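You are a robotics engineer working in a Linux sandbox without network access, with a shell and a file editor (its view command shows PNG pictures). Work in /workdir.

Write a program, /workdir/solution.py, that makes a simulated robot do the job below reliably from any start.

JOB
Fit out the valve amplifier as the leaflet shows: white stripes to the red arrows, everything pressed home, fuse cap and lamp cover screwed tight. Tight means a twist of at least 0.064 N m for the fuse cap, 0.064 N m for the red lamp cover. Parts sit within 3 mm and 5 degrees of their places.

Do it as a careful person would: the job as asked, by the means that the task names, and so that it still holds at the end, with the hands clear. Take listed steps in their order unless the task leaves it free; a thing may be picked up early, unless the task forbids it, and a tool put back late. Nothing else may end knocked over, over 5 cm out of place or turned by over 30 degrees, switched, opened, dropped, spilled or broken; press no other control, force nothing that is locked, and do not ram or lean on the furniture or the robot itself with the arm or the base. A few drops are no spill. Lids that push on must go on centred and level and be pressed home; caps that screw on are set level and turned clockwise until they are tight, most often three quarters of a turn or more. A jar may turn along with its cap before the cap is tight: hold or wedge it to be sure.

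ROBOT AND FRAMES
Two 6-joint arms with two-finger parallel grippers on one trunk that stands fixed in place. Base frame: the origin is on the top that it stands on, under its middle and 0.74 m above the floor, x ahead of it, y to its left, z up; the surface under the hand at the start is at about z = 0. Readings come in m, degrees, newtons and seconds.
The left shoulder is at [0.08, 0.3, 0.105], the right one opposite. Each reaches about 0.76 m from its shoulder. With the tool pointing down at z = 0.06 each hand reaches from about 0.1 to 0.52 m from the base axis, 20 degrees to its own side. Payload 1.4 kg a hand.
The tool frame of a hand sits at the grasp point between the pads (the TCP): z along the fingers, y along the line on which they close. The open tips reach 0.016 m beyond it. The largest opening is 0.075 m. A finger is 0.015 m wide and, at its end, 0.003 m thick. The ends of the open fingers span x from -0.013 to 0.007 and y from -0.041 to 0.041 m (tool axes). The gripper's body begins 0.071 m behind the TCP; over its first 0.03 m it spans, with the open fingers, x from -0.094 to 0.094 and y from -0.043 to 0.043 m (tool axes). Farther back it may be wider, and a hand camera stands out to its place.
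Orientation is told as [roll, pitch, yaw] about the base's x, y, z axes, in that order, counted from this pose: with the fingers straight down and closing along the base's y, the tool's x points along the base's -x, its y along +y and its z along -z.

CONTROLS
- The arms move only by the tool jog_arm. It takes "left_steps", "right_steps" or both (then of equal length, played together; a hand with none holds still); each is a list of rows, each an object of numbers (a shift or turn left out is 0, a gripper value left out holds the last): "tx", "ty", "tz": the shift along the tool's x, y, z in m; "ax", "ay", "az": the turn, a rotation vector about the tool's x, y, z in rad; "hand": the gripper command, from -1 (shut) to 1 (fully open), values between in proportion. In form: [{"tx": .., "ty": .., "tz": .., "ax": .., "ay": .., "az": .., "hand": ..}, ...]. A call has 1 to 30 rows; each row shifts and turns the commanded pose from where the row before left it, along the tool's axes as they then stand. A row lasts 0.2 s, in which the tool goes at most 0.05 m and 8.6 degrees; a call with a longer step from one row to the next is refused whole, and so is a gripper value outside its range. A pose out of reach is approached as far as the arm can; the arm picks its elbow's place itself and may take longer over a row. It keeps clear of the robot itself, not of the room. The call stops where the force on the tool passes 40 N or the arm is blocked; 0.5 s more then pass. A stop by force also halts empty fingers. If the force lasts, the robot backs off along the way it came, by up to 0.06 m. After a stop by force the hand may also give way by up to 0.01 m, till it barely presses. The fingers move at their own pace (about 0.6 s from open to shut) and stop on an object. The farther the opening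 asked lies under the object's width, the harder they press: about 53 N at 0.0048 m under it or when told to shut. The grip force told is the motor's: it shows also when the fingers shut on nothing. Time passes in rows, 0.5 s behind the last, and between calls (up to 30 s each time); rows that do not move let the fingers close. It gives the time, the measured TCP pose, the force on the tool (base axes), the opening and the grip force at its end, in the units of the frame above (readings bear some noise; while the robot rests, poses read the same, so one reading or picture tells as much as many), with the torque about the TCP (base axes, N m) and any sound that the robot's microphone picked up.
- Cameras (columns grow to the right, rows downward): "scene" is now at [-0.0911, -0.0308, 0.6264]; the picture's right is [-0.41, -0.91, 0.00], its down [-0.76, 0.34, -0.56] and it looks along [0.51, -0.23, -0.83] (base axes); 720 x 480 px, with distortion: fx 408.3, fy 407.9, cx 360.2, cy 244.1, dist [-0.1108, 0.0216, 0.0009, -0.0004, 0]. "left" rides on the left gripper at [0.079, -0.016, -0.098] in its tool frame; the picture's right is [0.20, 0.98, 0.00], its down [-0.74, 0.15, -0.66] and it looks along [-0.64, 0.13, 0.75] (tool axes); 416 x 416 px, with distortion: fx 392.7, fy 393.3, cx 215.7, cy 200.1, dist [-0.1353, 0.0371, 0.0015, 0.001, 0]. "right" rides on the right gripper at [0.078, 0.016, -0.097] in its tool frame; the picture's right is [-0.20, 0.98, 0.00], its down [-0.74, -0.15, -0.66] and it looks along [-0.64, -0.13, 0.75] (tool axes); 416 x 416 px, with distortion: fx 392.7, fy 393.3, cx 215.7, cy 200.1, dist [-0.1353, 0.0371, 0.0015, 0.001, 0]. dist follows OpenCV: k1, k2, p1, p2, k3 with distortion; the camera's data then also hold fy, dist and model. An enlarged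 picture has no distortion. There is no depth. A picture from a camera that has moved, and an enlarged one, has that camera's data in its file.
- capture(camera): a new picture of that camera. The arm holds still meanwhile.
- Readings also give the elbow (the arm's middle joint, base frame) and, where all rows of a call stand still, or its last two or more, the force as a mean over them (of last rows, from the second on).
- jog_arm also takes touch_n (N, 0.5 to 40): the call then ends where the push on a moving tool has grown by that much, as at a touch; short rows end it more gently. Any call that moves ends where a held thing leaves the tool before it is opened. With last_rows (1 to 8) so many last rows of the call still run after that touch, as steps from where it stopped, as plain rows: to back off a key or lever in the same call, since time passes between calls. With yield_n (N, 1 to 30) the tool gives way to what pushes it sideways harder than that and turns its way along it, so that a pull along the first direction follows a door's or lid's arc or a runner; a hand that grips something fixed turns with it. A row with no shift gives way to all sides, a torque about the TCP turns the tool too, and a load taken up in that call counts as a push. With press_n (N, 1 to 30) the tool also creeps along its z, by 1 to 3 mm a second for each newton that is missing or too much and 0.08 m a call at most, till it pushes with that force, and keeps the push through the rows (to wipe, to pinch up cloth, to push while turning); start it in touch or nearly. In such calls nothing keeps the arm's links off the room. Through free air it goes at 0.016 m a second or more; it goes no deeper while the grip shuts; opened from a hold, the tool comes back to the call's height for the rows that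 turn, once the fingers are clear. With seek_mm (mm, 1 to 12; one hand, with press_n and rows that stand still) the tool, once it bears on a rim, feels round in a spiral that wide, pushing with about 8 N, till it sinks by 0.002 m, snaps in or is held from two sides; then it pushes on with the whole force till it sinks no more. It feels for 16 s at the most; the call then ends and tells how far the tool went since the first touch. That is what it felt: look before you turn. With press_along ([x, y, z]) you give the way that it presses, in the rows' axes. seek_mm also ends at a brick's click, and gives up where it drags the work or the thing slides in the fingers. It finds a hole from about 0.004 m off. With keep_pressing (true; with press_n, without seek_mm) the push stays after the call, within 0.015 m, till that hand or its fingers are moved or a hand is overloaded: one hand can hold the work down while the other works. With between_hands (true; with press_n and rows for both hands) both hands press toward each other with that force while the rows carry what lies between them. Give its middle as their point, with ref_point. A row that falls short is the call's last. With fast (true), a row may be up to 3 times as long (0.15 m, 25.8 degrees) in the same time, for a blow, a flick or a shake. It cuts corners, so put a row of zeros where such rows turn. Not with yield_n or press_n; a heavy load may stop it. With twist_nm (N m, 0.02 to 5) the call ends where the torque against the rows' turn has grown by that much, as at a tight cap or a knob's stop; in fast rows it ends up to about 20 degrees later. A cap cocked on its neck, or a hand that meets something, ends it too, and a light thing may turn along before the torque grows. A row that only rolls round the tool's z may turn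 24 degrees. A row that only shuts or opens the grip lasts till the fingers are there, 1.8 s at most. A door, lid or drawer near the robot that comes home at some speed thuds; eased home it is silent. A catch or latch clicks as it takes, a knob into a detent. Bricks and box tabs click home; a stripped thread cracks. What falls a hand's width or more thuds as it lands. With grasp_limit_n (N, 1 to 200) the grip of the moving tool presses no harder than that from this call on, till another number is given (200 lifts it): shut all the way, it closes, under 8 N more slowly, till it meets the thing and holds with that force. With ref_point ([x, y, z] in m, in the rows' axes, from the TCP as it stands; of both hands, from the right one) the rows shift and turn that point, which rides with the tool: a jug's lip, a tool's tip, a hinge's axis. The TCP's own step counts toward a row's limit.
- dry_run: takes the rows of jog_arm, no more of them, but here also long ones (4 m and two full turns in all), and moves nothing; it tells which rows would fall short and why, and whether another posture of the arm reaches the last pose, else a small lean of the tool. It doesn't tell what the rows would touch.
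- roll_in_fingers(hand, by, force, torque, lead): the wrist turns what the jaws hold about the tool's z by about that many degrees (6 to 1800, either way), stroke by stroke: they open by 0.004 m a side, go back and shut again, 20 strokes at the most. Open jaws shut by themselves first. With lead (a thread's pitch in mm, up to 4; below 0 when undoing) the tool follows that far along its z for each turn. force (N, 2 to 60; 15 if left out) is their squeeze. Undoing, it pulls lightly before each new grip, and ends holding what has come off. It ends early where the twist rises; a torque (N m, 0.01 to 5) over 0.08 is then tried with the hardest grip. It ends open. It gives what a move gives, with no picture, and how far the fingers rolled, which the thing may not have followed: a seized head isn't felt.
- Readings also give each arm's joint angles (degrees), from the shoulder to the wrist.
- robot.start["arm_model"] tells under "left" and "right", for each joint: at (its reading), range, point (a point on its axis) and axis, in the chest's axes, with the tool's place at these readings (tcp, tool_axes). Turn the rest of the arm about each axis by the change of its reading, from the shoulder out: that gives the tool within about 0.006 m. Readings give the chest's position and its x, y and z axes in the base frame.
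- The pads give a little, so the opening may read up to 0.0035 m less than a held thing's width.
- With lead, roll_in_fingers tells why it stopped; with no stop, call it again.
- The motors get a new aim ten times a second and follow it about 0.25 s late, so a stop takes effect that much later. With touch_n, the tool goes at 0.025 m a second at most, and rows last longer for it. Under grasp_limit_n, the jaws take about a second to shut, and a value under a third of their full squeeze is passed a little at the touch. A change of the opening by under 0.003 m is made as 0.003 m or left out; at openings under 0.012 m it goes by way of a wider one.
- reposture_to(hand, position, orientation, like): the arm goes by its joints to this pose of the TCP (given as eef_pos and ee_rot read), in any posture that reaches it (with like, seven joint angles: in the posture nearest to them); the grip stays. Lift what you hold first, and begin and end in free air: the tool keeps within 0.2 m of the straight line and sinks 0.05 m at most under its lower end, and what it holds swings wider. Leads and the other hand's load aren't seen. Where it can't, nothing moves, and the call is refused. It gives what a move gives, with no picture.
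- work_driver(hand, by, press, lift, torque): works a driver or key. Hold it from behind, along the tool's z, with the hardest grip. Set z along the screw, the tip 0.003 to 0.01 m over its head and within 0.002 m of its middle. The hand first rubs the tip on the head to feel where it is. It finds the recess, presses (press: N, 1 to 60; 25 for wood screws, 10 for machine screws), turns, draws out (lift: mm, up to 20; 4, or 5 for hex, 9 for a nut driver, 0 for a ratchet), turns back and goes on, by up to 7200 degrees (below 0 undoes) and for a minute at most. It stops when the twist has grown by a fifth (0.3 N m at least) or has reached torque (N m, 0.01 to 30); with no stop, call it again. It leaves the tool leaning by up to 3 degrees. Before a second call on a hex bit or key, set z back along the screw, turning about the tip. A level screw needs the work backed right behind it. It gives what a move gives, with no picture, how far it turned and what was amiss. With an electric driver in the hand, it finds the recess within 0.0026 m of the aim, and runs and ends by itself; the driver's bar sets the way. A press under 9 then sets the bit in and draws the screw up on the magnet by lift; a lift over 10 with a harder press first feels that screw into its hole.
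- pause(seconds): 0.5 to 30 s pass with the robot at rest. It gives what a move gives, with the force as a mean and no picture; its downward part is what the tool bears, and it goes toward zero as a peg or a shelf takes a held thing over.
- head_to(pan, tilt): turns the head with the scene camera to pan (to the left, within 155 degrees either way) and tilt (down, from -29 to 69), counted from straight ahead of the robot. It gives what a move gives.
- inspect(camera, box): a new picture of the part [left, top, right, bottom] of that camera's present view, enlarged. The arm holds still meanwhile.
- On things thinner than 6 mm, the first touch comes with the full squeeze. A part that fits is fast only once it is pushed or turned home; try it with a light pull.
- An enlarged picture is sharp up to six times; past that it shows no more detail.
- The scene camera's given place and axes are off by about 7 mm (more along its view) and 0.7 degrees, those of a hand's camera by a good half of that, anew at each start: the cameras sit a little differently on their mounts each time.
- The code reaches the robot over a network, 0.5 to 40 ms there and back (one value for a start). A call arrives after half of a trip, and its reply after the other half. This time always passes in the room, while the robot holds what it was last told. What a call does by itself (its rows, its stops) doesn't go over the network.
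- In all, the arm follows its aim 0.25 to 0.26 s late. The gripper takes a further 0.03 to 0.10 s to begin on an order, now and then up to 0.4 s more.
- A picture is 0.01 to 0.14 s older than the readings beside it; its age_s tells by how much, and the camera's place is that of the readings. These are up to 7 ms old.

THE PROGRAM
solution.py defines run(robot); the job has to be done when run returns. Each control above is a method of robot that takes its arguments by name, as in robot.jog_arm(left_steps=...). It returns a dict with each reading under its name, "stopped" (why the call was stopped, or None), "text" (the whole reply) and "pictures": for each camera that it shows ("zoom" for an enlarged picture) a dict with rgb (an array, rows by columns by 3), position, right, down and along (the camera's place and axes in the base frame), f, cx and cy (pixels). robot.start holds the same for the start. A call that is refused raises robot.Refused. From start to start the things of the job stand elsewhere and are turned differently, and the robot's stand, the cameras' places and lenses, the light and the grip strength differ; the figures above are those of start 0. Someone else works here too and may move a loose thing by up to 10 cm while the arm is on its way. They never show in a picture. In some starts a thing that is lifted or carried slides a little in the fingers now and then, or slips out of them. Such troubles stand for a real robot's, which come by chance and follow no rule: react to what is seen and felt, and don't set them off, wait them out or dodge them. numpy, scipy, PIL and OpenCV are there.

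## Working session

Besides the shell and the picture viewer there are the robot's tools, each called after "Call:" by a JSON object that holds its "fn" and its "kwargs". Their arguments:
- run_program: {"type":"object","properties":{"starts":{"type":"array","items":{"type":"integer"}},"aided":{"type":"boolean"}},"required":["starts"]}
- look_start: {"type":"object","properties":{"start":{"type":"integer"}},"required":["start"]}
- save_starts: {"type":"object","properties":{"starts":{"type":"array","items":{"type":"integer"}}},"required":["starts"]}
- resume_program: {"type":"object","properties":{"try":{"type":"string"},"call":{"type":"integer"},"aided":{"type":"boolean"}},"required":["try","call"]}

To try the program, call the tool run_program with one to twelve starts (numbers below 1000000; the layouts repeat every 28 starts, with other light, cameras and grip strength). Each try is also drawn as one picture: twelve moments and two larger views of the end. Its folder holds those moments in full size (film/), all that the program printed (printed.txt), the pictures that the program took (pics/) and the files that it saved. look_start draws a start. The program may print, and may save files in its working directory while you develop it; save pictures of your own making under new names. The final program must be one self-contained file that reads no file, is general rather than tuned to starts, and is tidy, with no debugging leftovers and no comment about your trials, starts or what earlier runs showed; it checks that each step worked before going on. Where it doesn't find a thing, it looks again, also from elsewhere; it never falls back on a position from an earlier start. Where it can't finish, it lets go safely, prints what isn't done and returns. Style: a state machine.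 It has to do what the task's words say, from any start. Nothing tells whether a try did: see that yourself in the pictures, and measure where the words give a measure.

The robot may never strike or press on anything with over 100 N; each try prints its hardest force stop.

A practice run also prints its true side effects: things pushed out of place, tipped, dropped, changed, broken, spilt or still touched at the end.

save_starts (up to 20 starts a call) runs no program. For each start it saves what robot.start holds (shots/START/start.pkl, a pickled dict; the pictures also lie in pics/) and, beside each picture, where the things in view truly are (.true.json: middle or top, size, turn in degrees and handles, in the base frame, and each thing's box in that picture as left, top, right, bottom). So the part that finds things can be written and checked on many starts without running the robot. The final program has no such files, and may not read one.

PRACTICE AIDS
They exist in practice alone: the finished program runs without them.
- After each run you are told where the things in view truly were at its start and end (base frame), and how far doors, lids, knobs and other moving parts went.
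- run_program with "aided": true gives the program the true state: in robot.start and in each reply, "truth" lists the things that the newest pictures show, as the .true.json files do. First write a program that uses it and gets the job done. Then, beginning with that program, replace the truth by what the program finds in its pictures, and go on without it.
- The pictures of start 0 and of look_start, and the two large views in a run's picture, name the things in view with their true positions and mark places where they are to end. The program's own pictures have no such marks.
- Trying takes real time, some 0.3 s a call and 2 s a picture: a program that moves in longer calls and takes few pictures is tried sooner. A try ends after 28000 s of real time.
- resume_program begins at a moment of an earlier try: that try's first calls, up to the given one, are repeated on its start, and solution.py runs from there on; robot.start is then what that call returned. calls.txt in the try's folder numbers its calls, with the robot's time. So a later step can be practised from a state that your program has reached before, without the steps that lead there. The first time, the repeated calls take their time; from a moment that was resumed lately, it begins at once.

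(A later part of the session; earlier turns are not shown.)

```bash
cd /workdir; cat dev/wrap.py dev/w_all.py dev/w_sub.py dev/w_slant.py; cat build.sh /tmp/w/sub.py
```

```text
"""Dev harness: logs states, saves annotated pictures and a record of looks."""
import sys,time,pickle,warnings,traceback,os; sys.path.insert(0,'/workdir/dev'); warnings.simplefilter('ignore')
import sol
from sol import *
np.set_printoptions(precision=1,suppress=True,linewidth=220)
_f=open('log.txt','w'); _t=time.time(); J=[None]; TR=[[]]; TC=[None]; N=[0]
def L(*a): print('%4.0f'%(J[0].rig.reply['clock'] if J[0] else 0),*a,file=_f,flush=True)
def extra(r): return ' | '.join(l for l in r['text'].split('\n') if not l.startswith(('left_','right_','chest','head','clock','left joints','right joints','truth')))
def around(obj,name,after=None,before=None):
    f=getattr(obj,name)
    def g(*a,**k):
        s=before(*a,**k) if before else None
        r=f(*a,**k)
        if after: after(r,s,*a,**k)
        return r
    setattr(obj,name,g)
def ch(p): return apply(inverse(J[0].bench.chassis),p)*1000
def truth_of(part):
    if TC[0] is None or J[0].bench is None: return None
    G=J[0].bench.chassis@inverse(TC[0]); T=[(apply(G,t['centre']),t) for t in TR[0] if t['name']==part.kind.name and 'centre' in t]
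    if not T: return None
    c,t=min(T,key=lambda e:np.linalg.norm(e[0]-part.middle)); return c,wrap(t.get('yaw',0)*DEG+heading(G[:3,0])),t.get('tilt')
def vs(part):
    t=truth_of(part)
    return '' if t is None else 'err %s tyaw %.0f/%.0f ttilt %s'%((part.middle-t[0])*1000,t[1]/DEG,heading(part.frame[:3,0 if part.stands else 2])/DEG,t[2])
def line(im,p,pts,col,closed=False):
    px=p.project(pts)
    if px.min()>-3000: cv2.polylines(im,[np.round((px*2+.5)*16).astype(np.int32)],closed,col,1,cv2.LINE_AA,4)
def outline(im,p,kind,frame,col):
    for h in (0,kind.length) if not kind.stripe else (.002,.014,.033,kind.length):
        line(im,p,apply(frame,kind.radius_at(h)*circle(24)+h*UP),col,True)
    if kind.stripe: line(im,p,apply(frame,[(.0143,0,.012),(.0143,0,.016)]),(0,0,255))
def shot(tag,sight,part,**k):
    N[0]+=1; p=sight.picture; im=cv2.resize(p.rgb[...,::-1].copy(),None,fx=2,fy=2,interpolation=cv2.INTER_CUBIC)
    outline(im,p,part.kind,part.frame,(0,255,0)); cv2.putText(im,'%d %s %s'%(N[0],tag,part.kind.name),(5,22),0,.7,(0,255,255),2)
    os.makedirs('m',exist_ok=True); cv2.imwrite('m/%03d.jpg'%N[0],im); rig=J[0].rig; B=J[0].bench
    d=dict(p.__dict__); d['rgb']=cv2.imencode('.png',p.rgb)[1]
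    pickle.dump(dict(tag=tag,pic=d,kind=part.kind.name,frame=part.frame,truth=truth_of(part),gains=J[0].eyes.gains[p.camera],joints={s:rig.joints(s) for s in SIDES},width={s:rig.width(s) for s in SIDES},
      chassis=B.chassis,rack=B.rack,tray=B.tray,leaflet=B.leaflet,parts=[(q.kind.name,q.frame,q.quality,q.fitted) for q in B.parts if q is not part],**k),open('m/%03d.pkl'%N[0],'wb'))
    return '#%d'%N[0]
def harness(robot,steps=None,kinds=None):
    job=Job(robot); J[0]=job; rig=job.rig
    if steps:
        for s in job.seats: s.done=s.step not in steps or bool(kinds and s.kind not in kinds)
    def jogged(side,joints,*a,**k): Q['jog']=np.reshape(joints,(-1,6))
    around(rig,'jog',before=jogged)
    def called(r,s,control,**k):
        if 'truth' in r and control in('capture','inspect'):
            TR[0]=r['truth']
            for t in r['truth']:
                if t['name']=='amplifier chassis': TC[0]=flat_pose(*t['centre'][:2],(t['yaw']+90)*DEG)@pose(place=(-.0045,.002,0))
        if r.get('stopped') or 'heard' in r['text'] or 'out of reach' in r['text']: L('   !',control,extra(r)[:300])
        if 'out of reach' in r['text'] and control=='jog_arm': L('     rows',np.round(Q['jog'][::3]/DEG).astype(int).tolist())
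    around(rig,'call',called)
    for st in State:
        if st is State.DONE: continue
        def make(st,f):
            def g():
                t=time.process_time()
                try: r=f()
                except Trouble as e: L('TROUBLE in',st.value,':',e); raise
                B=job.bench; x=''
                if st in(State.SURVEY,State.SEARCH): x=str([(k.name,int(B.missing(k))) for k in KINDS if B.missing(k)])+' unseen %d'%len(job.eyes.unseen)
                if st is State.CHOOSE and r is State.APPROACH: x='=== %s at %s stands %d may_seat %d cost %.1f %s'%(job.part.kind.name,ch(job.part.middle),job.part.stands,job.may_seat,job.pick.cost,job.pick.side)
                if st is State.CARRY: x='-> %s %s'%('SEAT' if isinstance(job.place,Seat) else 'hole' if job.place.hole else 'stand' if job.frame[2,2]>.8 else 'lay',ch(job.frame[:3,3]))+' toolz %s'%(rig.tool(job.arms.side)[:3,2]*100)
                L(st.value,'cpu %.1f'%(time.process_time()-t),x); return r
            return g
        setattr(job,st.value,make(st,getattr(job,st.value)))
    def refitted(r,s,sight,bench,part,*a):
        if sight.picture.camera!='scene' and job.plan and part is job.part: L('   check',shot('check',sight,part,prior=s),'q %.2f'%r,'moved',(part.frame[:3,3]-s[:3,3])*1000,'stripe',int(part.stripe_seen),'or',int(part.oriented),vs(part))
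    around(sol,'refit',refitted,lambda sight,bench,part,*a:part.frame.copy())
    Q={}
    around(sol,'fit_held',lambda r,s,*a:Q.update(held=r)); around(sol,'find_stripe',lambda r,s,*a:Q.update(stripe=r))
    around(Eyes,'register',lambda r,s,*a:Q.update(reg=r))
    around(Eyes,'give_up',lambda r,s,e,part:L('   GIVE UP',part.kind.name,ch(part.middle)))
    around(rig.calibration,'take_in_level',lambda r,s,p,point,level:L('   level %.1f'%((point[2]-level)*1000),'->',(apply(r,point)-point)*1000))
    def looked(r,s,eyes,target=None,level=None):
        part=eyes.arms.held; d=step_between(s,eyes.arms.grip)
        L('   inhand',shot('hand',r,part,prior=rig.tool(eyes.arms.side)@s,level=level),'q %.2f'%Q['held'],'reg',Q['reg'],'stripe',int(Q.get('stripe',0)),'d',d[:3]*1000,d[3:]/DEG,'foot',ch(part.frame[:3,3]),vs(part))
    around(Eyes,'look_in_hand',looked,lambda eyes,*a,**k:eyes.arms.grip.copy())
    around(Eyes,'find_holder',lambda r,s,eyes,sight,kind,place:L('   holder',ch(r),'d',(r-place)*1000))
    def racked(r,s,sight,rack,reach):
        if sight.picture.camera!='scene': L('   rack n',r[1],'d',(r[0][:2,3]-rack[:2,3])*1000,'%.1f'%(heading((inverse(rack)@r[0])[:3,0])/DEG))
    around(sol,'fit_rack',racked)
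    around(Descent,'sink',lambda r,s,d,depth,*a:L('   sink %.1f from'%(depth*1000),s,'miss',d.miss()*1000,'at',ch(apply(rig.tool(d.side),d.point)),'F',rig.force(d.side)),lambda d,*a:d.miss()*1000)
    around(rig,'push',lambda r,s,side,point,force:L('   push',force,'foot',ch(apply(rig.tool(side),point)),'F',rig.force(side)))
    around(Hands,'take',lambda r,s,h,part,pick:L('   take w %.1f'%(h.width*1000),'miss',step_between(pick.tool,rig.tool(pick.side))[:3]*1000,'F',rig.force(pick.side),'g',rig.reply[pick.side+'_grasp_force']))
    def confirmed(r,s,eyes,part): L('   CONFIRM',shot('confirm',eyes.sight(rig.lenses[eyes.arms.side],[part]),part),part.kind.name,'q %.2f'%r[1],'d',(r[0][:3,3]-part.frame[:3,3])*1000,'tilt %.1f'%(np.arccos(r[0][2,2])/DEG),vs(part))
    around(Eyes,'confirm',confirmed)
    return job
def go(job):
    try: job.run()
    except Exception: L(traceback.format_exc()); print('CRASH')
    L('END real %.0f cpu %.0f'%(time.time()-_t,time.process_time()))
import sys; sys.path.insert(0,'/workdir/dev')
from wrap import *
def run(robot): go(harness(robot))
import sys; sys.path.insert(0,'/workdir/dev')
from wrap import *
def probe(robot):
    rig=Rig(robot); rng=np.random.default_rng(1); out=[]; side='right'
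    rig.call('jog_arm',right_steps=[{'tz':-.04}]*3)
    T=tool_pose(side,np.array([0,10,90,70,90,0])*DEG); rig.call('reposture_to',hand=side,position=list(T[:3,3]),orientation=list(Rotation.from_matrix(T[:3,:3]@TOOL_DOWN).as_euler('xyz',degrees=True)))
    now=read_tool(rig.reply,side); t0=time.time()
    while len(out)<900 and time.time()-t0<500:
        q=rng.uniform([-110,-50,70,20,30,-115],[110,50,172,87,150,115])*DEG; c,r=arm_spheres(side,q,hand_spheres(side,.075)); T=tool_pose(side,q)
        g=min(own_arm_gaps(side,q)[0]-.02,gaps(trunk_solids(),c,r,False)[0])
        if not(0<g<.055) or gaps([],c,r)[0]<0 or wrist_room(q)<0 or T[2,2]>-.4: continue
        q0=np.r_[np.clip(q[0],-1.2,.9),np.array([10,90,70])*DEG,q[4:]]
        P=np.array([now]+[tool_pose(side,q0*(1-f)+q*f) for f in (0,.4,.7,.9,1)])
        try: txt=robot.dry_run(right_steps=[dict(zip(ROW_KEYS,map(float,s))) for s in step_between(P[:-1],P[1:])])['text']
        except robot.Refused as e: txt='REF '+str(e)
        out.append((q,txt))
    pickle.dump(out,open('probe.pkl','wb'))
def run(robot):
    sol.MOST_SETBACKS=8; n=int(os.getcwd().split('start')[-1])
    if n==1: return probe(robot)
    go(harness(robot,steps={0:(2,),2:(2,3),8:(6,7),24:(8,6)}[n]))
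import sys; sys.path.insert(0,'/workdir/dev')
from wrap import *
def trial(h,frame,rim,radius,way,tilt,back,fz,fu,ahead,cap=False):
    rig,arms=h.rig,h.arms; side=arms.side; foot=arms.grip[:3,3]
    def tool(share,along,z):
        turn=from_step(np.r_[0,0,0,share*tilt*np.cross(UP,way)*(-1 if cap else 1)])[:3,:3]
        return pose(turn@frame[:3,:3],np.r_[frame[:2,3],z]+along*way)@inverse(arms.grip)
    at=lambda:apply(rig.tool(side),foot)
    top=rim+.003+radius*np.sin(tilt)
    T=tool(1,-back,top)
    if room_for(rig.calibration,empty_hand(side,h.width,h.bench.obstacles([arms.held])),np.array([T,tool(1,ahead,rim-.003)])).min()<.002: return None
    J=joints_for(side,np.array([tool(.5,-back/2,top+.003),tool(1,-back,top+.005),T]))
    lead=JOINT_LAG*np.clip((J[2]-J[1])/(.3*DEG),-1,1)
    low=joints_for(side,tool(1,-back,rim-.001))
    rig.jog(side,[J[0],J[1],J[1],J[2]+lead,(J[2]+low)/2+lead,low+lead,bent(side,low,foot,-UP*fz*.5)+lead])
    p0=at(); z=min(p0[2],rim+.002)-.001
    F=-UP*fz+way*fu
    rows=[bent(side,joints_for(side,tool(1,-back+s*(ahead+back),z)),foot,-UP*fz+s*way*fu) for s in (.25,.5,.75,1)]
    rig.jog(side,rows); p1=at()
    rows=[bent(side,joints_for(side,tool(s,ahead,z-.002*(1-s))),foot,F) for s in (.75,.5,.25,0,0)]
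    rig.jog(side,rows); p2=at()
    rig.push(side,foot,4); p3=at()
    return p0,p1,p2,p3
def experiment(h,place,frame,rim,play):
    rig,arms=h.rig,h.arms; side=arms.side; kind=arms.held.kind; rng=np.random.default_rng(int(os.getcwd().split('start')[-1]))
    valve=bool(kind.stripe); radius=.01 if valve else kind.radius; centres=[]; t0=rig.reply['clock']
    err=.003 if valve else .0016; centre=frame[:3,3].copy(); k=0
    if not valve: rig.set_fingers(side,0.,200.)
    while rig.reply['clock']-t0<330:
        k+=1; T=rig.tool(side); fwd=unit(np.cross(UP,T[:3,1])); fwd*=np.sign(fwd@T[:3,0]); d=rng.integers(4); way=axis_turn(2,d*np.pi/2)@fwd
        tilt=rng.choice([6,10,15] if valve else [8,14,20])*DEG; fz=rng.choice([1.5,3]); fu=rng.choice([.5,2]); back=.005 if valve else .0022
        e=err*np.sqrt(rng.uniform(.15,1))*circle(36)[rng.integers(36)]*(len(centres)>0)
        if not centres: tilt=(10 if valve else 14)*DEG; e=rng.normal(size=3)*(1,1,0)*err*.1*min(k-1,6)
        f=pose(frame[:3,:3],centre+e); r=trial(h,f,rim,radius,way,tilt,back,fz,fu,err*.7)
        if r is None: rig.call('pause',seconds=.5); continue
        ok=r[3][2]<min(r[0][2],rim+.001)-.0028 or r[3][2]<rim-.005
        v=np.cross(UP,way); loc=lambda p:np.array([(p-centre)@way,(p-centre)@v,p[2]-rim])*1000
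        rig.ease(side); p=apply(rig.tool(side),arms.grip[:3,3])
        if ok: centres.append(p.copy())
        L('TRIAL %s d %d tilt %.0f fz %.1f fu %.1f e %.1f %.1f ok %d'%(kind.name[:5],d,tilt/DEG,fz,fu,e@way*1000,e@v*1000,ok),*[loc(x) for x in r],loc(p))
        if centres: centre[:2]=np.median(centres[-5:],0)[:2]
        rig.glide(side,shifted(rig.tool(side),(rim+.008-p[2])*UP),.05); h.make_sure_of_hold()
        if k%4==0:
            before=apply(rig.tool(side),arms.grip[:3,3]); g=h.aim(place,frame); L('    aim says',(g[:3,3]-centre)[:2]*1000)
    raise SystemExit
def run(robot):
    sol.MOST_SETBACKS=5; n=int(os.getcwd().split('start')[-1])
    steps,kinds={0:((2,),(TALL,)),2:((3,),None),8:((6,),(FUSE,)),24:((6,),(BULB,)),5:((4,5),None),9:((5,),None),3:((8,),None),4:((7,),None),6:((7,),(COVER,))}[n]
    if n in (0,2,8,24):
        old=Hands.feed_in
        Hands.feed_in=lambda h,place,*a:(experiment if isinstance(place,Rest) or not place.kind.stripe else old)(h,place,*a)
    try: go(harness(robot,steps=steps,kinds=kinds))
    except SystemExit: L('done')
#!/bin/bash
# build.sh            -> pure solution.py ;  build.sh dev/xxx.py -> dev wrapper as solution.py
cd /workdir; cat src/*.py > dev/sol.py
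if [ -n "$1" ]; then cp $1 solution.py; else cp dev/sol.py solution.py; fi
def sub(f,a,b,n=1):
    f='/workdir/src/'+f if '/' not in f else f
    s=open(f).read(); assert s.count(a)>=1,(f,a); assert n==0 or s.count(a)==1,('many',f,a); open(f,'w').write(s.replace(a,b))
def between(f,a,z,b):
    """replace from a up to (not including) z"""
    f='/workdir/src/'+f if '/' not in f else f
    s=open(f).read(); assert s.count(a)==1,(f,a,s.count(a)); i=s.index(a); j=s.index(z,i+1) if z else len(s); open(f,'w').write(s[:i]+b+s[j:])
```

```bash
cd /workdir; cat src/60_vision.py
```

```text
# ----------------------------------------------------------------------------
# Finding the parts in pictures
# ----------------------------------------------------------------------------

PALETTE = {
    "mat": [(40, 56, 79), (30, 43, 62), (58, 82, 116)],
    "dim": [(23, 31, 42), (14, 20, 28)],
    "wood": [(132, 112, 84), (85, 71, 52), (170, 146, 110)],
    "blue": [(37, 62, 115), (19, 35, 72), (55, 92, 170), (85, 118, 190)],
    "black": [(22, 22, 24), (10, 10, 11), (33, 34, 36), (30, 27, 23)],
    "brown": [(84, 54, 42), (52, 33, 25), (115, 76, 58)],
    "red": [(110, 36, 35), (62, 14, 14), (150, 55, 53), (92, 22, 22)],
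    "cloth": [(114, 56, 54), (70, 33, 32)],
    "cream": [(125, 122, 112), (88, 86, 78), (185, 181, 168)],
    "metal": [(98, 100, 105), (150, 153, 160), (215, 218, 228)],
    "smoke": [(51, 56, 62), (62, 62, 64)],
    "brass": [(44, 43, 21), (95, 65, 20)],
}
BLENDS = {"grey": ("black", "smoke", "metal"), "inside": ("black", "smoke"), "dark": ("red", "black", "brown"),
          "pale": ("cream", "metal"), "steel": ("cream", "metal", "smoke"), "glass": ("dim", "wood"),
          "ground": ("mat", "dim", "wood")}
COLOURS = list(PALETTE) + list(BLENDS)
VIEW_STEP, FACE_SAMPLES, EDGE_SAMPLES = 10 * DEG, 110, 130
LEAST_MATCH, DOUBTFUL = 0.2, 0.7


def colour_place(rgb):
    """Coordinates in which shading moves a colour little."""
    log = np.log(np.asarray(rgb, np.float32) + 8)
    return np.stack([log[..., 0] - log[..., 1], log[..., 2] - log[..., 1], 0.25 * log.mean(-1)], -1) / 0.06


@functools.cache
def colour_table():
    """For each colour of 64 steps a channel, how much it is of each named colour (0 to 255)."""
    places = colour_place(np.indices((64, 64, 64)).reshape(3, -1).T * 4 + 2)
    misses = np.array([np.min([np.sum((places - shade) ** 2, 1) for shade in colour_place(shades)], 0) for shades in PALETTE.values()])
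    shares = np.exp((misses.min(0) - misses) / (2 + misses.min(0)))
    shares = dict(zip(PALETTE, shares / shares.sum(0)))
    return np.array([255 * sum(shares[name] for name in BLENDS.get(colour, [colour])) for colour in COLOURS]).astype(np.uint8)


def white_balance(picture, chassis, screens):
    """Gains that give the mat its own colour, or None where too little of it shows."""
    pixels = np.stack(np.meshgrid(*[np.linspace(4, size - 5, 30) for size in picture.size]), -1).reshape(-1, 2)
    places = picture.on_level(pixels, 0.001)
    bare = (picture.rays(pixels)[:, 2] < 0) & on_mat(chassis, places) & ~screens.hide(picture.frame[:3, 3], places)
    colours = sample(cv2.blur(picture.rgb, (7, 7)), pixels[bare]).astype(float)
    blueness = colour_place(colours) @ (-1, 1, 0)
    colours = colours[(blueness > 5) & (blueness < 14)]
    return np.divide(PALETTE["mat"][0], np.median(colours, axis=0)) if len(colours) > 60 else None


class Sight:
    """A picture sorted by colour, with the known things that stand in its way."""

    def __init__(self, picture, gains, screens):
        self.picture, self.eye, self.screens = picture, picture.frame[:3, 3], screens
        self.rgb = cv2.GaussianBlur(picture.rgb * np.float32(gains), (0, 0), 0.7)
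        steps = np.minimum(self.rgb, 255).astype(np.int32) >> 2
        self.shares = colour_table()[:, steps @ (4096, 64, 1)].reshape(-1, picture.size[0])
        self.tones = np.sqrt(self.rgb)

    def layer(self, colour):
        height = self.picture.size[1]
        return self.shares[COLOURS.index(colour) * height:][:height]

    def share(self, pixels, colours):
        """How much the pixels are of these colours, which are given by their numbers."""
        inside = np.clip(pixels, 0, self.picture.size - 1)
        inside[..., 1] += colours * self.picture.size[1]
        return sample(self.shares, inside) / np.float32(255)

    def sees(self, points):
        return self.picture.holds(self.picture.project(points), 2) & ~self.screens.hide(self.eye, points)

    def edge_scores(self, points, outward, colours, width):
        """How clearly a colour ends at these points."""
        step = outward * max(width, 1.3 * self.picture.scale_at(points.reshape(-1, 3)[0]))
        inner, outer = self.picture.project(points - step), self.picture.project(points + step)
        contrast = np.linalg.norm(sample(self.tones, inner) - sample(self.tones, outer), axis=-1)
        inner_share = self.share(inner, colours)
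        return 0.5 * (inner_share - self.share(outer, colours)) + 0.5 * np.tanh(contrast / 2.5) * (0.4 + 0.6 * inner_share)


@functools.cache
def part_view(kind, step):
    """Samples of a part as seen from its +x side, at so many steps from its axis.

    Each row holds a point, the outward way there and the colour's number; first come samples of faces, then of edges.
    """
    cell = kind.length / 200
    rings = []
    for (z0, r0, _), (z1, r1, colour) in zip(kind.look, kind.look[1:]):
        if colour is None and z1 < z0:
            continue
        count = 2 + int(np.hypot(z1 - z0, r1 - r0) * MM / cell * 1.5)
        rings += [(z * MM, r * MM, COLOURS.index(colour) if colour else -1) for z, r in np.linspace((z0, r0), (z1, r1), count)]
    z, radius, colours = np.array(rings).T[..., None]
    around = np.linspace(0, 2 * np.pi, int(10 * kind.radius / cell))
    table = np.stack(np.broadcast_arrays(radius * np.cos(around), radius * np.sin(around), z, colours), -1).reshape(-1, 4)
    axes = axis_turn(1, step * VIEW_STEP)
    seen = table[:, :3] @ axes
    order = np.argsort(seen[:, 2] - (table[:, 3] == COLOURS.index("glass")), kind="stable")
    cells = np.round((seen[order, :2] - seen[:, :2].min(0)) / cell).astype(int) + 6
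    index = np.full(cells.max(0) + 7, -1)
    index[cells[:, 0], cells[:, 1]] = order
    labels = np.where(index < 0, -2, table[index, 3])
    faces, edges = [], []
    for colour in np.unique(labels[labels >= 0]):
        patch = cv2.medianBlur((labels == colour).astype(np.uint8), 3)
        rim = (patch > cv2.erode(patch, np.ones((3, 3)))) & (labels == colour)
        rim &= cv2.dilate((labels == -1).astype(np.uint8), np.ones((5, 5))) == 0
        slope = unit(-np.stack(np.gradient(cv2.GaussianBlur(patch.astype(np.float32), (0, 0), 2)), -1)) @ axes.T[:2]
        faces.append(np.insert(table[index[labels == colour]], [3, 3, 3], 0, axis=1))
        edges.append(np.column_stack([table[index[rim], :3] + 0.4 * cell * slope[rim], slope[rim], table[index[rim], 3]]))
    chance, faces, edges = np.random.default_rng(step), np.concatenate(faces), np.concatenate(edges)
    return np.concatenate([chance.choice(rows, count, replace=len(rows) < count)
                           for rows, count in ((faces, FACE_SAMPLES), (edges if len(edges) else faces, EDGE_SAMPLES))])


def agreement(sight, kind, feet, axes, width, alike=True):
    """How well poses of a part agree with a picture, and how much of each shows; poses that are alike share one view."""
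    toward = unit(sight.eye - feet - axes * kind.length / 2)
    side = unit(np.cross(axes, toward))
    steps = np.round(np.arccos(np.clip(np.sum(toward * axes, -1), -1, 1)) / VIEW_STEP).astype(int)
    view = np.array([part_view(kind, step) for step in (steps[:1] if alike else steps)])
    turns = np.stack([np.cross(side, axes), side, axes], -2)
    points, colours = feet[:, None] + view[..., :3] @ turns, view[..., 6]
    faces, edges = np.s_[:, :FACE_SAMPLES], np.s_[:, FACE_SAMPLES:]
    shows = sight.sees(points[:len(view)])
    face_scores = (1.5 * sight.share(sight.picture.project(points[faces]), colours[faces]) - 0.5) * shows[faces]
    edge_scores = sight.edge_scores(points[edges], view[edges][..., 3:6] @ turns, colours[edges], width) * shows[edges]
    return 0.4 * face_scores.mean(1) + 0.6 * edge_scores.mean(1), 0.4 * shows[faces].mean(1) + 0.6 * shows[edges].mean(1)


def climb(score, spread, rounds=7, count=70):
    """The offsets that score best, by drawing ever closer round the best so far; the score is also told how close."""
    chance, best, scatter = np.random.default_rng(0), np.zeros(len(spread)), np.diag(spread)
    for turn in range(rounds):
        draws = chance.normal(size=(count // 2, len(best))) @ scatter
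        draws = best + np.concatenate([0 * draws[:1], draws, -draws])
        leaders = draws[np.argsort(-score(draws, 0.6 ** turn))[:count // 8]]
        best = leaders.mean(0)
        scatter = np.linalg.cholesky(0.6 * np.atleast_2d(np.cov(leaders.T)) + np.diag(np.square(spread)) * (0.45 * 0.6 ** turn) ** 2).T
    return best


def fit_part(sights, kind, poses, spread, reach, rounds=7):
    """The best foot and axis among those that a function makes of offsets."""
    def score(offsets, closeness):
        feet, axes = poses(offsets)
        stray = 0.002 * np.sum((offsets / spread) ** 2, 1)
        return sum(agreement(sight, kind, feet, axes, reach * closeness)[0] for sight in sights) - stray

    feet, axes = poses(climb(score, spread, rounds)[None])
    return feet[0], axes[0]


def fit_resting(sights, bench, kind, foot, axis, reach):
    """Fits a part that stands or lies about there."""
    middle = foot + axis * kind.length / 2
    if abs(axis[2]) > 0.8:
        def poses(offsets):
            return foot + np.pad(offsets, ((0, 0), (0, 1))), np.tile(axis, (len(offsets), 1))
        return fit_part(sights, kind, poses, [reach, reach], reach / 2)

    def poses(offsets):
        return bench.laid(kind, middle + offsets * (1, 1, 0), heading(axis) + offsets[:, 2])
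    return fit_part(sights, kind, poses, [reach, reach, 2.5 * reach / kind.length], reach / 2)


def bare_share(sight, bench, part):
    """The share of a part's outline beyond which the mat or a board shows, of that where one of them should."""
    pixels = sight.picture.project(part.corners())
    if pixels.min() < -2000:
        return 0.0
    outline = pixels[ConvexHull(pixels).vertices]
    lengths = np.cumsum(np.linalg.norm(outline - np.roll(outline, 1, 0), axis=1))
    outline = np.column_stack([np.interp(np.arange(40) / 40 * lengths[-1], lengths, row, period=lengths[-1]) for row in outline.T])
    outline += unit(outline - pixels.mean(0)) * 0.004 / sight.picture.scale_at(part.middle)
    shows = sight.sees(bench.ground(sight, outline))
    return (np.sum(sight.share(outline, COLOURS.index("ground"))[shows]) + 2) / (np.sum(shows) + 6)


def quality_of(sight, bench, part):
    """How surely a picture shows this part: it has to match, to be mostly in view and to stand out from the ground."""
    score, shown = agreement(sight, part.kind, part.frame[None, :3, 3], part.frame[None, :3, 2], 0.0008)
    return float(score[0] / max(shown[0], 0.8) * np.clip((bare_share(sight, bench, part) - 0.2) / 0.55, 0, 1))


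def spots(sight, bench, kind):
    """Pixels round which a picture has the kind's mark colour in front of open ground."""
    picture, layer = sight.picture, sight.layer(kind.mark[0]).astype(np.float32)
    level = picture.on_level(picture.size / 2, kind.radius)[0]
    size = max(3, int(0.8 * min(kind.radius, 0.011) / min(picture.scale_at(level), 0.002)) | 1)
    patches = cv2.GaussianBlur(layer, (0, 0), size / 2.5) + cv2.GaussianBlur(layer, (0, 0), size) / 2
    rows, columns = np.nonzero((patches == cv2.dilate(patches, np.ones((2 * size + 1, 2 * size + 1)))) & (patches > 140))
    pixels = np.column_stack([columns, rows]).astype(float)
    pixels = pixels[picture.holds(pixels, 1.5 * size)]
    if not len(pixels):
        return pixels
    places = bench.ground(sight, pixels)
    ring = circle(16) @ picture.frame[:3, :3].T
    around = picture.project(places[:, None] + ring * (kind.radius + min(kind.length / 2, 0.018)))
    bare = sight.share(around, COLOURS.index("ground")).mean(1)
    return pixels[(picture.rays(pixels)[:, 2] < 0) & on_mat(bench.chassis, places) & sight.sees(places) & (bare > 0.15)]


def likelihood(kind, feet, axes):
    """A penalty for ways of resting that a part would hardly come to."""
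    upright, lying = axes[..., 2] > 0.8, abs(axes[..., 2]) <= 0.8
    if kind.stripe:
        usual = lying | upright & (feet[..., 2] > 0.004)
    else:
        usual = upright if kind in (KNOB, CAP, BULB, FUSE) else lying
    return np.where(usual, 0.0, -0.12)


def explain(sight, bench, kind, pixel, solids):
    """The part that best explains a spot of its mark colour, or None."""
    mark = kind.mark[1] * MM
    level = circle(24)
    place = sight.picture.on_level(pixel, kind.radius)[0]
    place = sight.picture.on_level(pixel, kind.radius + TRAY_TOP * (bench.off_tray(place) == 0))[0]
    slides = (-0.014, 0, 0.014) if kind in (SHIELD, CAPACITOR) else (0,)
    middles = np.concatenate([place + level * (kind.length / 2 - mark + slide) for slide in slides])
    feet, axes = bench.laid(kind, middles, np.tile(heading(level), len(slides)))
    for upright in (True, False) if kind in (SHIELD, KNOB, CAPACITOR, CAP) else (True,):
        for height in (mark - kind.length / 4, mark, mark + kind.length / 4):
            ground = bench.stood(kind, sight.picture.on_level(pixel, height)[0])[0][2]
            foot, axis = bench.stood(kind, sight.picture.on_level(pixel, ground + height)[0], upright)
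            feet, axes = np.vstack([feet, foot]), np.vstack([axes, axis])
    scores, shown = agreement(sight, kind, feet, axes, 0.25 * kind.radius, alike=False)
    cores = feet[:, None] + axes[:, None] * np.array([0.35, 0.5, 0.8])[:, None] * kind.length
    scores += likelihood(kind, feet, axes)
    scores[(gaps(solids, cores, 0.4 * kind.radius, floor=False) < 0) | (shown < 0.4)] = -1
    fits = []
    while len(fits) < 3 and scores.max() > max([0.2] + [0.6 * part.quality for part in fits]):
        best = np.argmax(scores)
        foot, axis = fit_resting([sight], bench, kind, feet[best], axes[best], 0.3 * kind.radius + 0.001)
        fits.append(Part(kind, resting_frame(foot, axis)))
        fits[-1].quality = quality_of(sight, bench, fits[-1]) + likelihood(kind, foot, axis)
        scores[axes @ axes[best] > 0.8] = -1
    return max(fits, key=lambda part: part.quality, default=None)


def overlap(first, second):
    cores = first.point(np.array([0.2, 0.5, 0.8]) * first.kind.length)
    return gaps(second.solids(), cores, 0.5 * first.kind.radius, floor=False) < 0


def find_parts(sights, bench, kinds):
    """Parts of these kinds that show and do not overlap, best first."""
    solids, found = bench.fixtures() + [solid for part in bench.parts if part.sure for solid in part.solids()], []
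    for kind in kinds:
        seeds = [(sight, pixel) for sight in sights for pixel in spots(sight, bench, kind)]
        for sight, pixel in sorted(seeds, key=lambda seed: np.max(abs(seed[1] / seed[0].picture.size - 0.5))):
            sure = [solid for part in found if part.quality > part.kind.least + 0.05 for solid in part.solids()]
            ray = np.linspace(*bench.ground(sight, pixel[None]), *sight.picture.on_level(pixel, 0.1), 30)
            if gaps(sure, ray, 0.002, floor=False) > 0:
                part = explain(sight, bench, kind, pixel, solids)
                if part and part.quality > LEAST_MATCH:
                    part.quality = min(refit(sight, bench, part, 0.1 * kind.radius + 0.0012), 2.2 * part.quality)
                    if part.quality > DOUBTFUL * kind.least:
                        found.append(part)
    kept = []
    for part in sorted(found, key=lambda part: -part.quality / part.kind.least * part.kind.length ** 0.3):
        if not any(overlap(part, other) or overlap(other, part) for other in kept):
            kept.append(part)
    return kept


def study(sight, part):
    """Learns what a picture tells of a valve's stripe or of a shield's closed end."""
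    if part.kind.stripe:
        find_stripe(sight, part)
    if part.kind is SHIELD and not part.oriented:
        find_closed_end(sight, part)


def find_stripe(sight, part):
    """Turns a valve's frame to its stripe, or to where that can still be; returns whether it shows."""
    ring, step = circle(len(STRIPE_ANGLES)) @ part.frame[:3, :3].T, STRIPE_ANGLES[1]
    points = part.point(np.linspace(*part.kind.stripe, 9) * MM)[:, None] + 0.0143 * ring
    shows = sight.sees(points)
    if part.kind is CAPACITOR:
        shows &= ~Screens([part.solids()[1].corners()]).hide(sight.eye, points)
    facing = np.where(shows.sum(0) >= 4, ring @ unit(sight.eye - points.mean((0, 1))), 0.0)
    white = sample(sight.rgb, sight.picture.project(points)).min(-1)
    ridges = np.ma.median(np.ma.array(white - np.maximum(np.roll(white, 4, 1), np.roll(white, -4, 1)), mask=~shows), 0).filled(0)
    ridges = np.where(facing > 0.25, ridges, 0.0)
    best = np.argmax(ridges)
    found = ridges[best] > 30
    if found:
        offsets = np.arange(-4, 5)
        weights = np.maximum(ridges.take(best + offsets, mode="wrap") - ridges[best] / 3, 0)
        turn, part.stripe_seen = best + offsets @ weights / weights.sum(), True
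        part.no_stripe[:] = False
    else:
        bare = facing > 0.45
        part.no_stripe = bare if np.all(part.no_stripe | bare) else part.no_stripe | bare
        turn = 0
        if part.no_stripe[0]:
            apart = abs(wrap(STRIPE_ANGLES[:, None] - STRIPE_ANGLES[part.no_stripe])).min(1)
            turn, part.stripe_seen = np.argmax(apart), False
            part.no_stripe = np.roll(part.no_stripe, -turn)
    part.frame = part.frame @ spun(turn * step)
    return found


def find_closed_end(sight, part):
    """Puts a shield the right way round if its nearer end shows: the closed one has a small hole."""
    facing = unit(sight.eye - part.middle) @ part.frame[:3, 2]
    face = part.frame @ pose(place=(0, 0, SHIELD.length * (facing > 0)))
    if abs(facing) < 0.35 or not sight.sees(apply(face, 0.011 * circle(8) + 0.001 * np.sign(facing) * UP)).all():
        return
    centres = level_grid((-0.008, 0.008), (-0.008, 0.008), 0.0, 0.0007).reshape(-1, 1, 3)
    rings = [sample(sight.tones, sight.picture.project(apply(face, centres + radius * circle(20)))) for radius in (0.0038, 0.0061, 0.0087, 0.011)]
    inner, rim, outer = np.linalg.norm(np.diff(rings, axis=0), axis=-1)
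    hole = np.percentile(rim - np.maximum(inner, outer), 35, axis=1).max()
    if not 0.2 < hole < 0.5:
        if (hole > 0.3) != (facing > 0):
            part.move_to(part.point(SHIELD.length), -part.frame[:3, 2])
        part.oriented = True


def rack_holes(sight, rack, reach):
    """Where the holes of the rack that show were expected, and where they are."""
    grey, drawing = sight.rgb[..., 0], pattern(0.0145, 0.0006, 1, [(0, 0, 0.0105, 0)])
    expected, found = [], []
    for hole in np.insert(RACK_HOLES, 2, RACK_TOP, axis=1):
        rim = apply(rack, hole + 0.012 * circle(8) + 0.002 * UP)
        if sight.sees(rim).sum() >= 7 and unit(sight.eye - rim[0])[2] > 0.3:
            pixel = find_pattern(sight.picture, grey, rack, hole, drawing, 0.0006, reach, 0.8)
            if pixel is not None:
                expected.append(apply(rack, hole))
                found.append(sight.picture.on_level(pixel, RACK_TOP)[0])
    return np.reshape(expected, (-1, 3)), np.reshape(found, (-1, 3))


def fit_rack(sight, rack, reach):
    """The rack's pose from its holes, and how many of them show; it is turned only by four or more."""
    expected, found = rack_holes(sight, rack, reach)
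    if not len(found):
        return rack, 0
    before, after = expected - expected.mean(0), found - found.mean(0)
    turn = np.arctan2(np.cross(before, after)[:, 2].sum(), np.sum(before * after)) if len(found) >= 4 else 0.0
    return pose(axis_turn(2, turn), found.mean(0)) @ shifted(rack, -expected.mean(0)), len(found)


def find_fuse(sights, bench):
    """The fuse where it stands in one of the tray's stands, or None."""
    found = []
    for foot, sight in itertools.product(apply(bench.tray, np.insert(FUSE_STANDS, 2, TRAY_TOP, axis=1)), sights):
        if sight.sees(foot + 0.025 * UP):
            fuse = Part(FUSE, pose(place=foot))
            fuse.quality = refit(sight, bench, fuse)
            found.append(fuse)
    return max((fuse for fuse in found if fuse.quality > DOUBTFUL * FUSE.least), key=lambda fuse: fuse.quality, default=None)


def fit_outline(sights, frame, corners_for, colour):
    """Shifts and turns a flat-standing thing until its outline, which depends on the eye, meets the pictures."""
    shares = np.linspace(0.06, 0.94, 24)[:, None, None]

    def score(offsets, closeness):
        frames = frame @ pose(axis_turn(2, offsets[:, 2]), offsets * (1, 1, 0))
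        total = 0
        for sight in sights:
            starts, ends, outward = corners_for(apply(inverse(frame), sight.eye))
            points = apply(frames, (starts + shares * (ends - starts)).reshape(-1, 3))
            shows = sight.sees(points[0])
            if shows.any():
                ways = np.tile(outward, (len(shares), 1))[shows] @ frame[:3, :3].T
                total = total + sight.edge_scores(points[:, shows], ways, COLOURS.index(colour), 0.02 * closeness).sum(1)
        return total - 0.01 * np.sum(offsets ** 2, 1)

    return frame @ flat_pose(*climb(score, [0.018, 0.018, 3 * DEG], 9))


def board_outline(half, top):
    def corners_for(eye):
        outward = np.array([(1, 0, 0), (0, 1, 0), (-1, 0, 0), (0, -1, 0)])
        middles, sideways = outward * (*half, 0), np.cross(UP, outward) * (*half, 0)
        middles[:, 2] = np.where(np.sum((eye - middles) * outward, 1) > 0, 0, top)
        return middles - sideways, middles + sideways, outward
    return corners_for


def leaflet_outline(eye):
    rise = axis_turn(1, LEAFLET_LEAN)[:, 2]
    left, right = np.array([0, LEAFLET_HALF, 0]), np.array([0, -LEAFLET_HALF, 0])
    top = rise * LEAFLET_HEIGHT
    return (np.array([left, right, left, left + top]), np.array([left + top, right + top, right, right + top]),
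            np.array([(0, 1, 0), (0, -1, 0), -rise, rise]))
```

```bash
cd /workdir; cat dev/symb.py; cat /tmp/w/d9.py
```

```text
from data import *
KIND={k.name:k for k in KINDS}; LAY=pickle.load(open('/workdir/dev/layouts.pkl','rb'))
def bench_of(i):
    d=LAY[i]; B=Bench(d['chassis']); B.rack,B.tray,B.leaflet=d['rack'],d['tray'],d['leaflet']; B.parts=[Part(KIND[n],resting_frame(f[:3,3],f[:3,2]),stripe_seen=True) for n,f in d['parts']]
    return B,Calibration(pickle.load(open(f'/workdir/shots/{i}/start.pkl','rb')))
def future(B,seats): return [s for seat in seats if not seat.done for s in Part(seat.kind,seat.frame(B.chassis)).solids()]
PO={s:PARK for s in SIDES}
def leg(B,C,p,seat,seats,may):
    pl=Plan(C,B,p,[seat],future(B,seats)); pk=pl.pick(may,PO)
    if not pk or pk.cost>HOPELESS: return ('NOPICK' if not pk else 'NOPLAN(seat %.1f)'%pl.to_seat.min())+str(apply(inverse(B.chassis),p.middle)[:2]*100),None
    grip=inverse(pk.tool)@p.frame; ch=next(pl.puts(pk.side,pk.opening,grip,may),None)
    if not ch: return 'NOPUT',None
    where,p.frame=ch; T=inverse(grip); lean=np.arctan2(-(spun(-heading(T[:3,1])-np.pi/2)@T)[0,2],-T[2,2])/DEG
    return '%s%s%.0f%s '%('!'*int(pk.cost>7),pk.side[0],lean,'S' if isinstance(where,Seat) else 'h' if where.hole else 's' if p.stands else 'l'),where
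def exposed(B,C,p,seats):
    step=min(s.step for s in seats if s.kind is p.kind)
    before=[x for s in seats if not s.done and s.step<=step and not(s.kind is p.kind and sum(q.kind is p.kind and not q.done for q in seats)==1) for x in Part(s.kind,s.frame(B.chassis)).solids()]
    if gaps(before,p.middle+[[0,0,.05]],.09,floor=False)>.05: return False
    return Reaches(C,B.obstacles([p])+before,[rest_of(p)[0]],grasps_of(p.kind),.3).cost.min(initial=9)>1.1
if __name__=='__main__':
  for i in map(int,sys.argv[1:]):
    B,C=bench_of(i); seats=leaflet_seats(); t0=time.time(); o=[]; legs=0
    for p in B.parts:
        if exposed(B,C,p,seats):
            t,w=leg(B,C,p,[s for s in seats if s.kind is p.kind][0],seats,False); legs+=1; o.append('*'+p.kind.name[:4]+':'+t.strip())
    for seat in seats:
        parts=[p for p in B.parts if p.kind is seat.kind and not p.fitted]
        if not parts: o.append('-'); continue
        picks=[Plan(C,B,p,[seat],future(B,seats)).pick(True,PO) for p in parts]
        k=min(range(len(parts)),key=lambda k:picks[k].cost if picks[k] else 99); p=parts[k]; txt=seat.kind.name.split()[0][:4]+seat.kind.name.split()[1][:2]+':'
        for n in range(6):
            t,where=leg(B,C,p,seat,seats,True); txt+=t; legs+=1
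            if not isinstance(where,Rest): break
        else: txt+='LOOP'
        p.frame=seat.frame(B.chassis); p.fitted=seat.done=True; o.append(txt.strip())
    print(i,'legs',legs,'%.0fs'%(time.time()-t0),'|'.join(o),flush=True)
exec(open('/tmp/w/d7.py').read().split("left=clean")[0])
mov={'cam':apply(T,[(.085,-.016,-.109)]),'palm':apply(T,[(-.04,0,-.06)]),'palm2':apply(T,[(-.03,0,-.05)]),'tip':apply(T,[(0,0,0)]),'knuck':apply(T,[(-.01,0,-.08)]),'heel':apply(T,[(-.085,0,-.076)]),'wr':apply(T,[(-.044,0,-.166)]),'wr2':apply(F[2],[(0.06,0,-.04)]),'wr3':apply(F[2],[(0,0,0)])}
feat={a+' - '+b:f(P).min(1) for a,P in mov.items() for b,f in stat.items()}; feat['j3']=-Q[:,2]; feat['wr']=wrist_room(Q)
use=clean&(lab<2); y=lab==1; th={}
def pred(skip=None): return np.any([feat[k]<=t for k,t in th.items() if k!=skip]+[0*y>1],0)
def best_for(k,W):
    left=use&~pred(k); v=feat[k][left]; o=np.argsort(v); sc=np.cumsum(np.where(y[left][o],W,-1)); i=sc.argmax(); return sc[i],v[o][i]
for W in (2,5):
  th={}
  for it in range(8):
    k=max((k for k in feat if k not in th),key=lambda k:best_for(k,W)[0]); th[k]=best_for(k,W)[1]
    for k in list(th)*2: th[k]=best_for(k,W)[1]
    p=pred(); print(it,'FN',np.sum(use&y&~p),'FP',np.sum(use&~y&p))
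  print({k:round(float(t),3) for k,t in th.items()})
g=gaps(arm_solids('right',PARK),*arm_spheres('left',Q,hand_spheres('left',.06)),floor=False)
for lo in np.arange(-.03,.06,.01): m=(g>lo)&(g<=lo+.01); print('%.2f'%lo,np.bincount(lab[m],minlength=3))
q=np.array([[86,49,42,85,89,-92]])*DEG; print(gaps(arm_solids('right',PARK),*arm_spheres('left',q,hand_spheres('left',.04)),floor=False))
```

```bash
cd /workdir; cat /tmp/w/d7.py | head -30; cd dev; python /tmp/w/d9.py 2>&1 | tail -32; cd ..; grep -h inhand runs/02[0-2]*/log.txt | awk '{print $5}' | sort | uniq -c | awk '{printf "%s:%s ",$2,$1}'; echo; grep -n "torque\|twist" runs/022_start4/log.txt | head
```

```text
exec(open('/tmp/w/d2.py').read().split("if __name__")[0])
clean=np.array(['another posture' not in d[3] for d in D])
def seg(P,a,b):
    d=b-a; t=np.clip(np.sum((P-a)*d,-1)/np.sum(d*d,-1),0,1); return np.linalg.norm(P-a-t[...,None]*d,axis=-1)
A=np.array
up=F[0]; OF=link_frames('right',PARK)
stat={'own':lambda P:seg(P,A([.06,.3,0]),A([.06,.3,.105])),'oth':lambda P:seg(P,A([.06,-.3,0]),A([.06,-.3,.105])),
 'feet':lambda P:seg(abs(P*(1,1,0))+P*(0,0,1)-2*np.minimum(P*(1,0,0),0)*-1,A([.06,.3,0]),A([.06,.3,.105])),
 'plate':lambda P:seg(P,A([.06,.22,-.02]),A([.06,.38,-.02])),'oplate':lambda P:seg(P,A([.06,-.22,-.02]),A([.06,-.38,-.02])),
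 'mast':lambda P:seg(P,A([0,0,0]),A([-.01,0,.2])),'mastfoot':lambda P:np.linalg.norm(P,axis=-1),'mastup':lambda P:seg(P,A([0,0,.15]),A([-.1,0,.57])),
 'upper':lambda P:seg(P,up[:,None,:3,3],(up[:,:3,3]+UPPER_ARM*up[:,:3,2])[:,None]),'shoulder':lambda P:np.linalg.norm(P-up[:,None,:3,3],axis=-1)}
del stat['feet']
mov={}
for x in np.arange(-.1,.081,.02):
  for yy in (0,.03,.06):
    for z in np.arange(-.2,.03,.02): mov['tool %.2f %.2f %.2f'%(x,yy,z)]=apply(T,[(x,yy,z),(x,-yy,z)])
for x in (-.04,0,.04,.08):
  for z in (.03,0,-.04,-.08): mov['wrist %.2f %.2f'%(x,z)]=apply(F[2],[(x,0,z)])
for x in (0.05,.1,.15,.2): mov['fore %.2f'%x]=apply(F[1],[(x,0,.06)])
feat={a+' - '+b:f(P).min(1) for a,P in mov.items() for b,f in stat.items()}
feat['j3']=-Q[:,2]; feat['wr']=wrist_room(Q)
left=clean&(lab<2)
for it in range(14):
    best=None
    for k,v in feat.items():
        o=np.argsort(v[left]); sc=np.cumsum(np.where(lab[left][o]==1,1,-3)); i=np.argmax(sc)
        if best is None or sc[i]>best[0]: best=(sc[i],k,v[left][o][i])
    _,k,t=best; hit=left&(feat[k]<=t); print(k,'%.3f'%t,np.bincount(lab[hit],minlength=2),flush=True); left&=~hit
print('left',np.bincount(lab[left]))
for i in np.flatnonzero(left&(lab==1)&(short>.015))[:12]: print(np.round(Q[i]/DEG),T[i,:3,3],T[i,:3,2],T[i,:3,0],D[i][3][28:110])
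0 FN 539 FP 208
1 FN 392 FP 275
2 FN 276 FP 314
3 FN 184 FP 289
4 FN 129 FP 302
5 FN 107 FP 314
6 FN 92 FP 320
7 FN 83 FP 324
{'palm - own': 0.139, 'palm - mastfoot': 0.147, 'knuck - oplate': 0.16, 'palm2 - plate': 0.139, 'cam - upper': 0.058, 'cam - own': 0.081, 'knuck - mastup': 0.091, 'cam - plate': 0.087}
0 FN 343 FP 820
1 FN 120 FP 1215
2 FN 96 FP 1075
3 FN 73 FP 1048
4 FN 59 FP 897
5 FN 42 FP 915
6 FN 39 FP 829
7 FN 57 FP 526
{'wr - upper': 0.066, 'wr2 - oplate': 0.11, 'palm2 - mastfoot': 0.145, 'palm - plate': 0.158, 'knuck - oplate': 0.173, 'knuck - mastup': 0.099, 'cam - upper': 0.064, 'palm2 - upper': 0.114}
-0.03 [ 0  7 10]
-0.02 [ 0 10 23]
-0.01 [ 6 13 20]
0.00 [14 20 18]
0.01 [50 25 11]
0.02 [57 27  9]
0.03 [70 15  4]
0.04 [50 17  0]
0.05 [3297 1206    0]
[0.033]
0.04:2 0.05:1 0.07:1 0.36:1 0.41:1 0.44:2 0.45:3 0.46:3 0.47:1 0.48:2 0.49:3 0.50:3 0.51:10 0.52:9 0.53:6 0.54:9 0.55:8 0.56:12 0.57:8 0.58:1 0.59:7 0.60:5 0.61:4 0.62:5 0.64:5 0.65:4 0.66:6 0.67:2 0.68:5 0.69:7 0.70:2 0.71:4 0.72:1 0.73:2 0.75:6 0.76:4 0.77:3 0.78:3 0.79:2 0.80:8 0.81:2 0.82:1 0.83:6 0.84:1 0.85:1 0.86:1 0.88:1 0.89:1 
51: 316    ! jog_arm stopped in row 5 (right hand): the torque grew by the amount asked; the commanded pose is now the measured one
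52: 317 TROUBLE in fasten : the right arm did not get through its move: stopped in row 5 (right hand): the torque grew by the amount asked; the commanded pose is now the measured one
```

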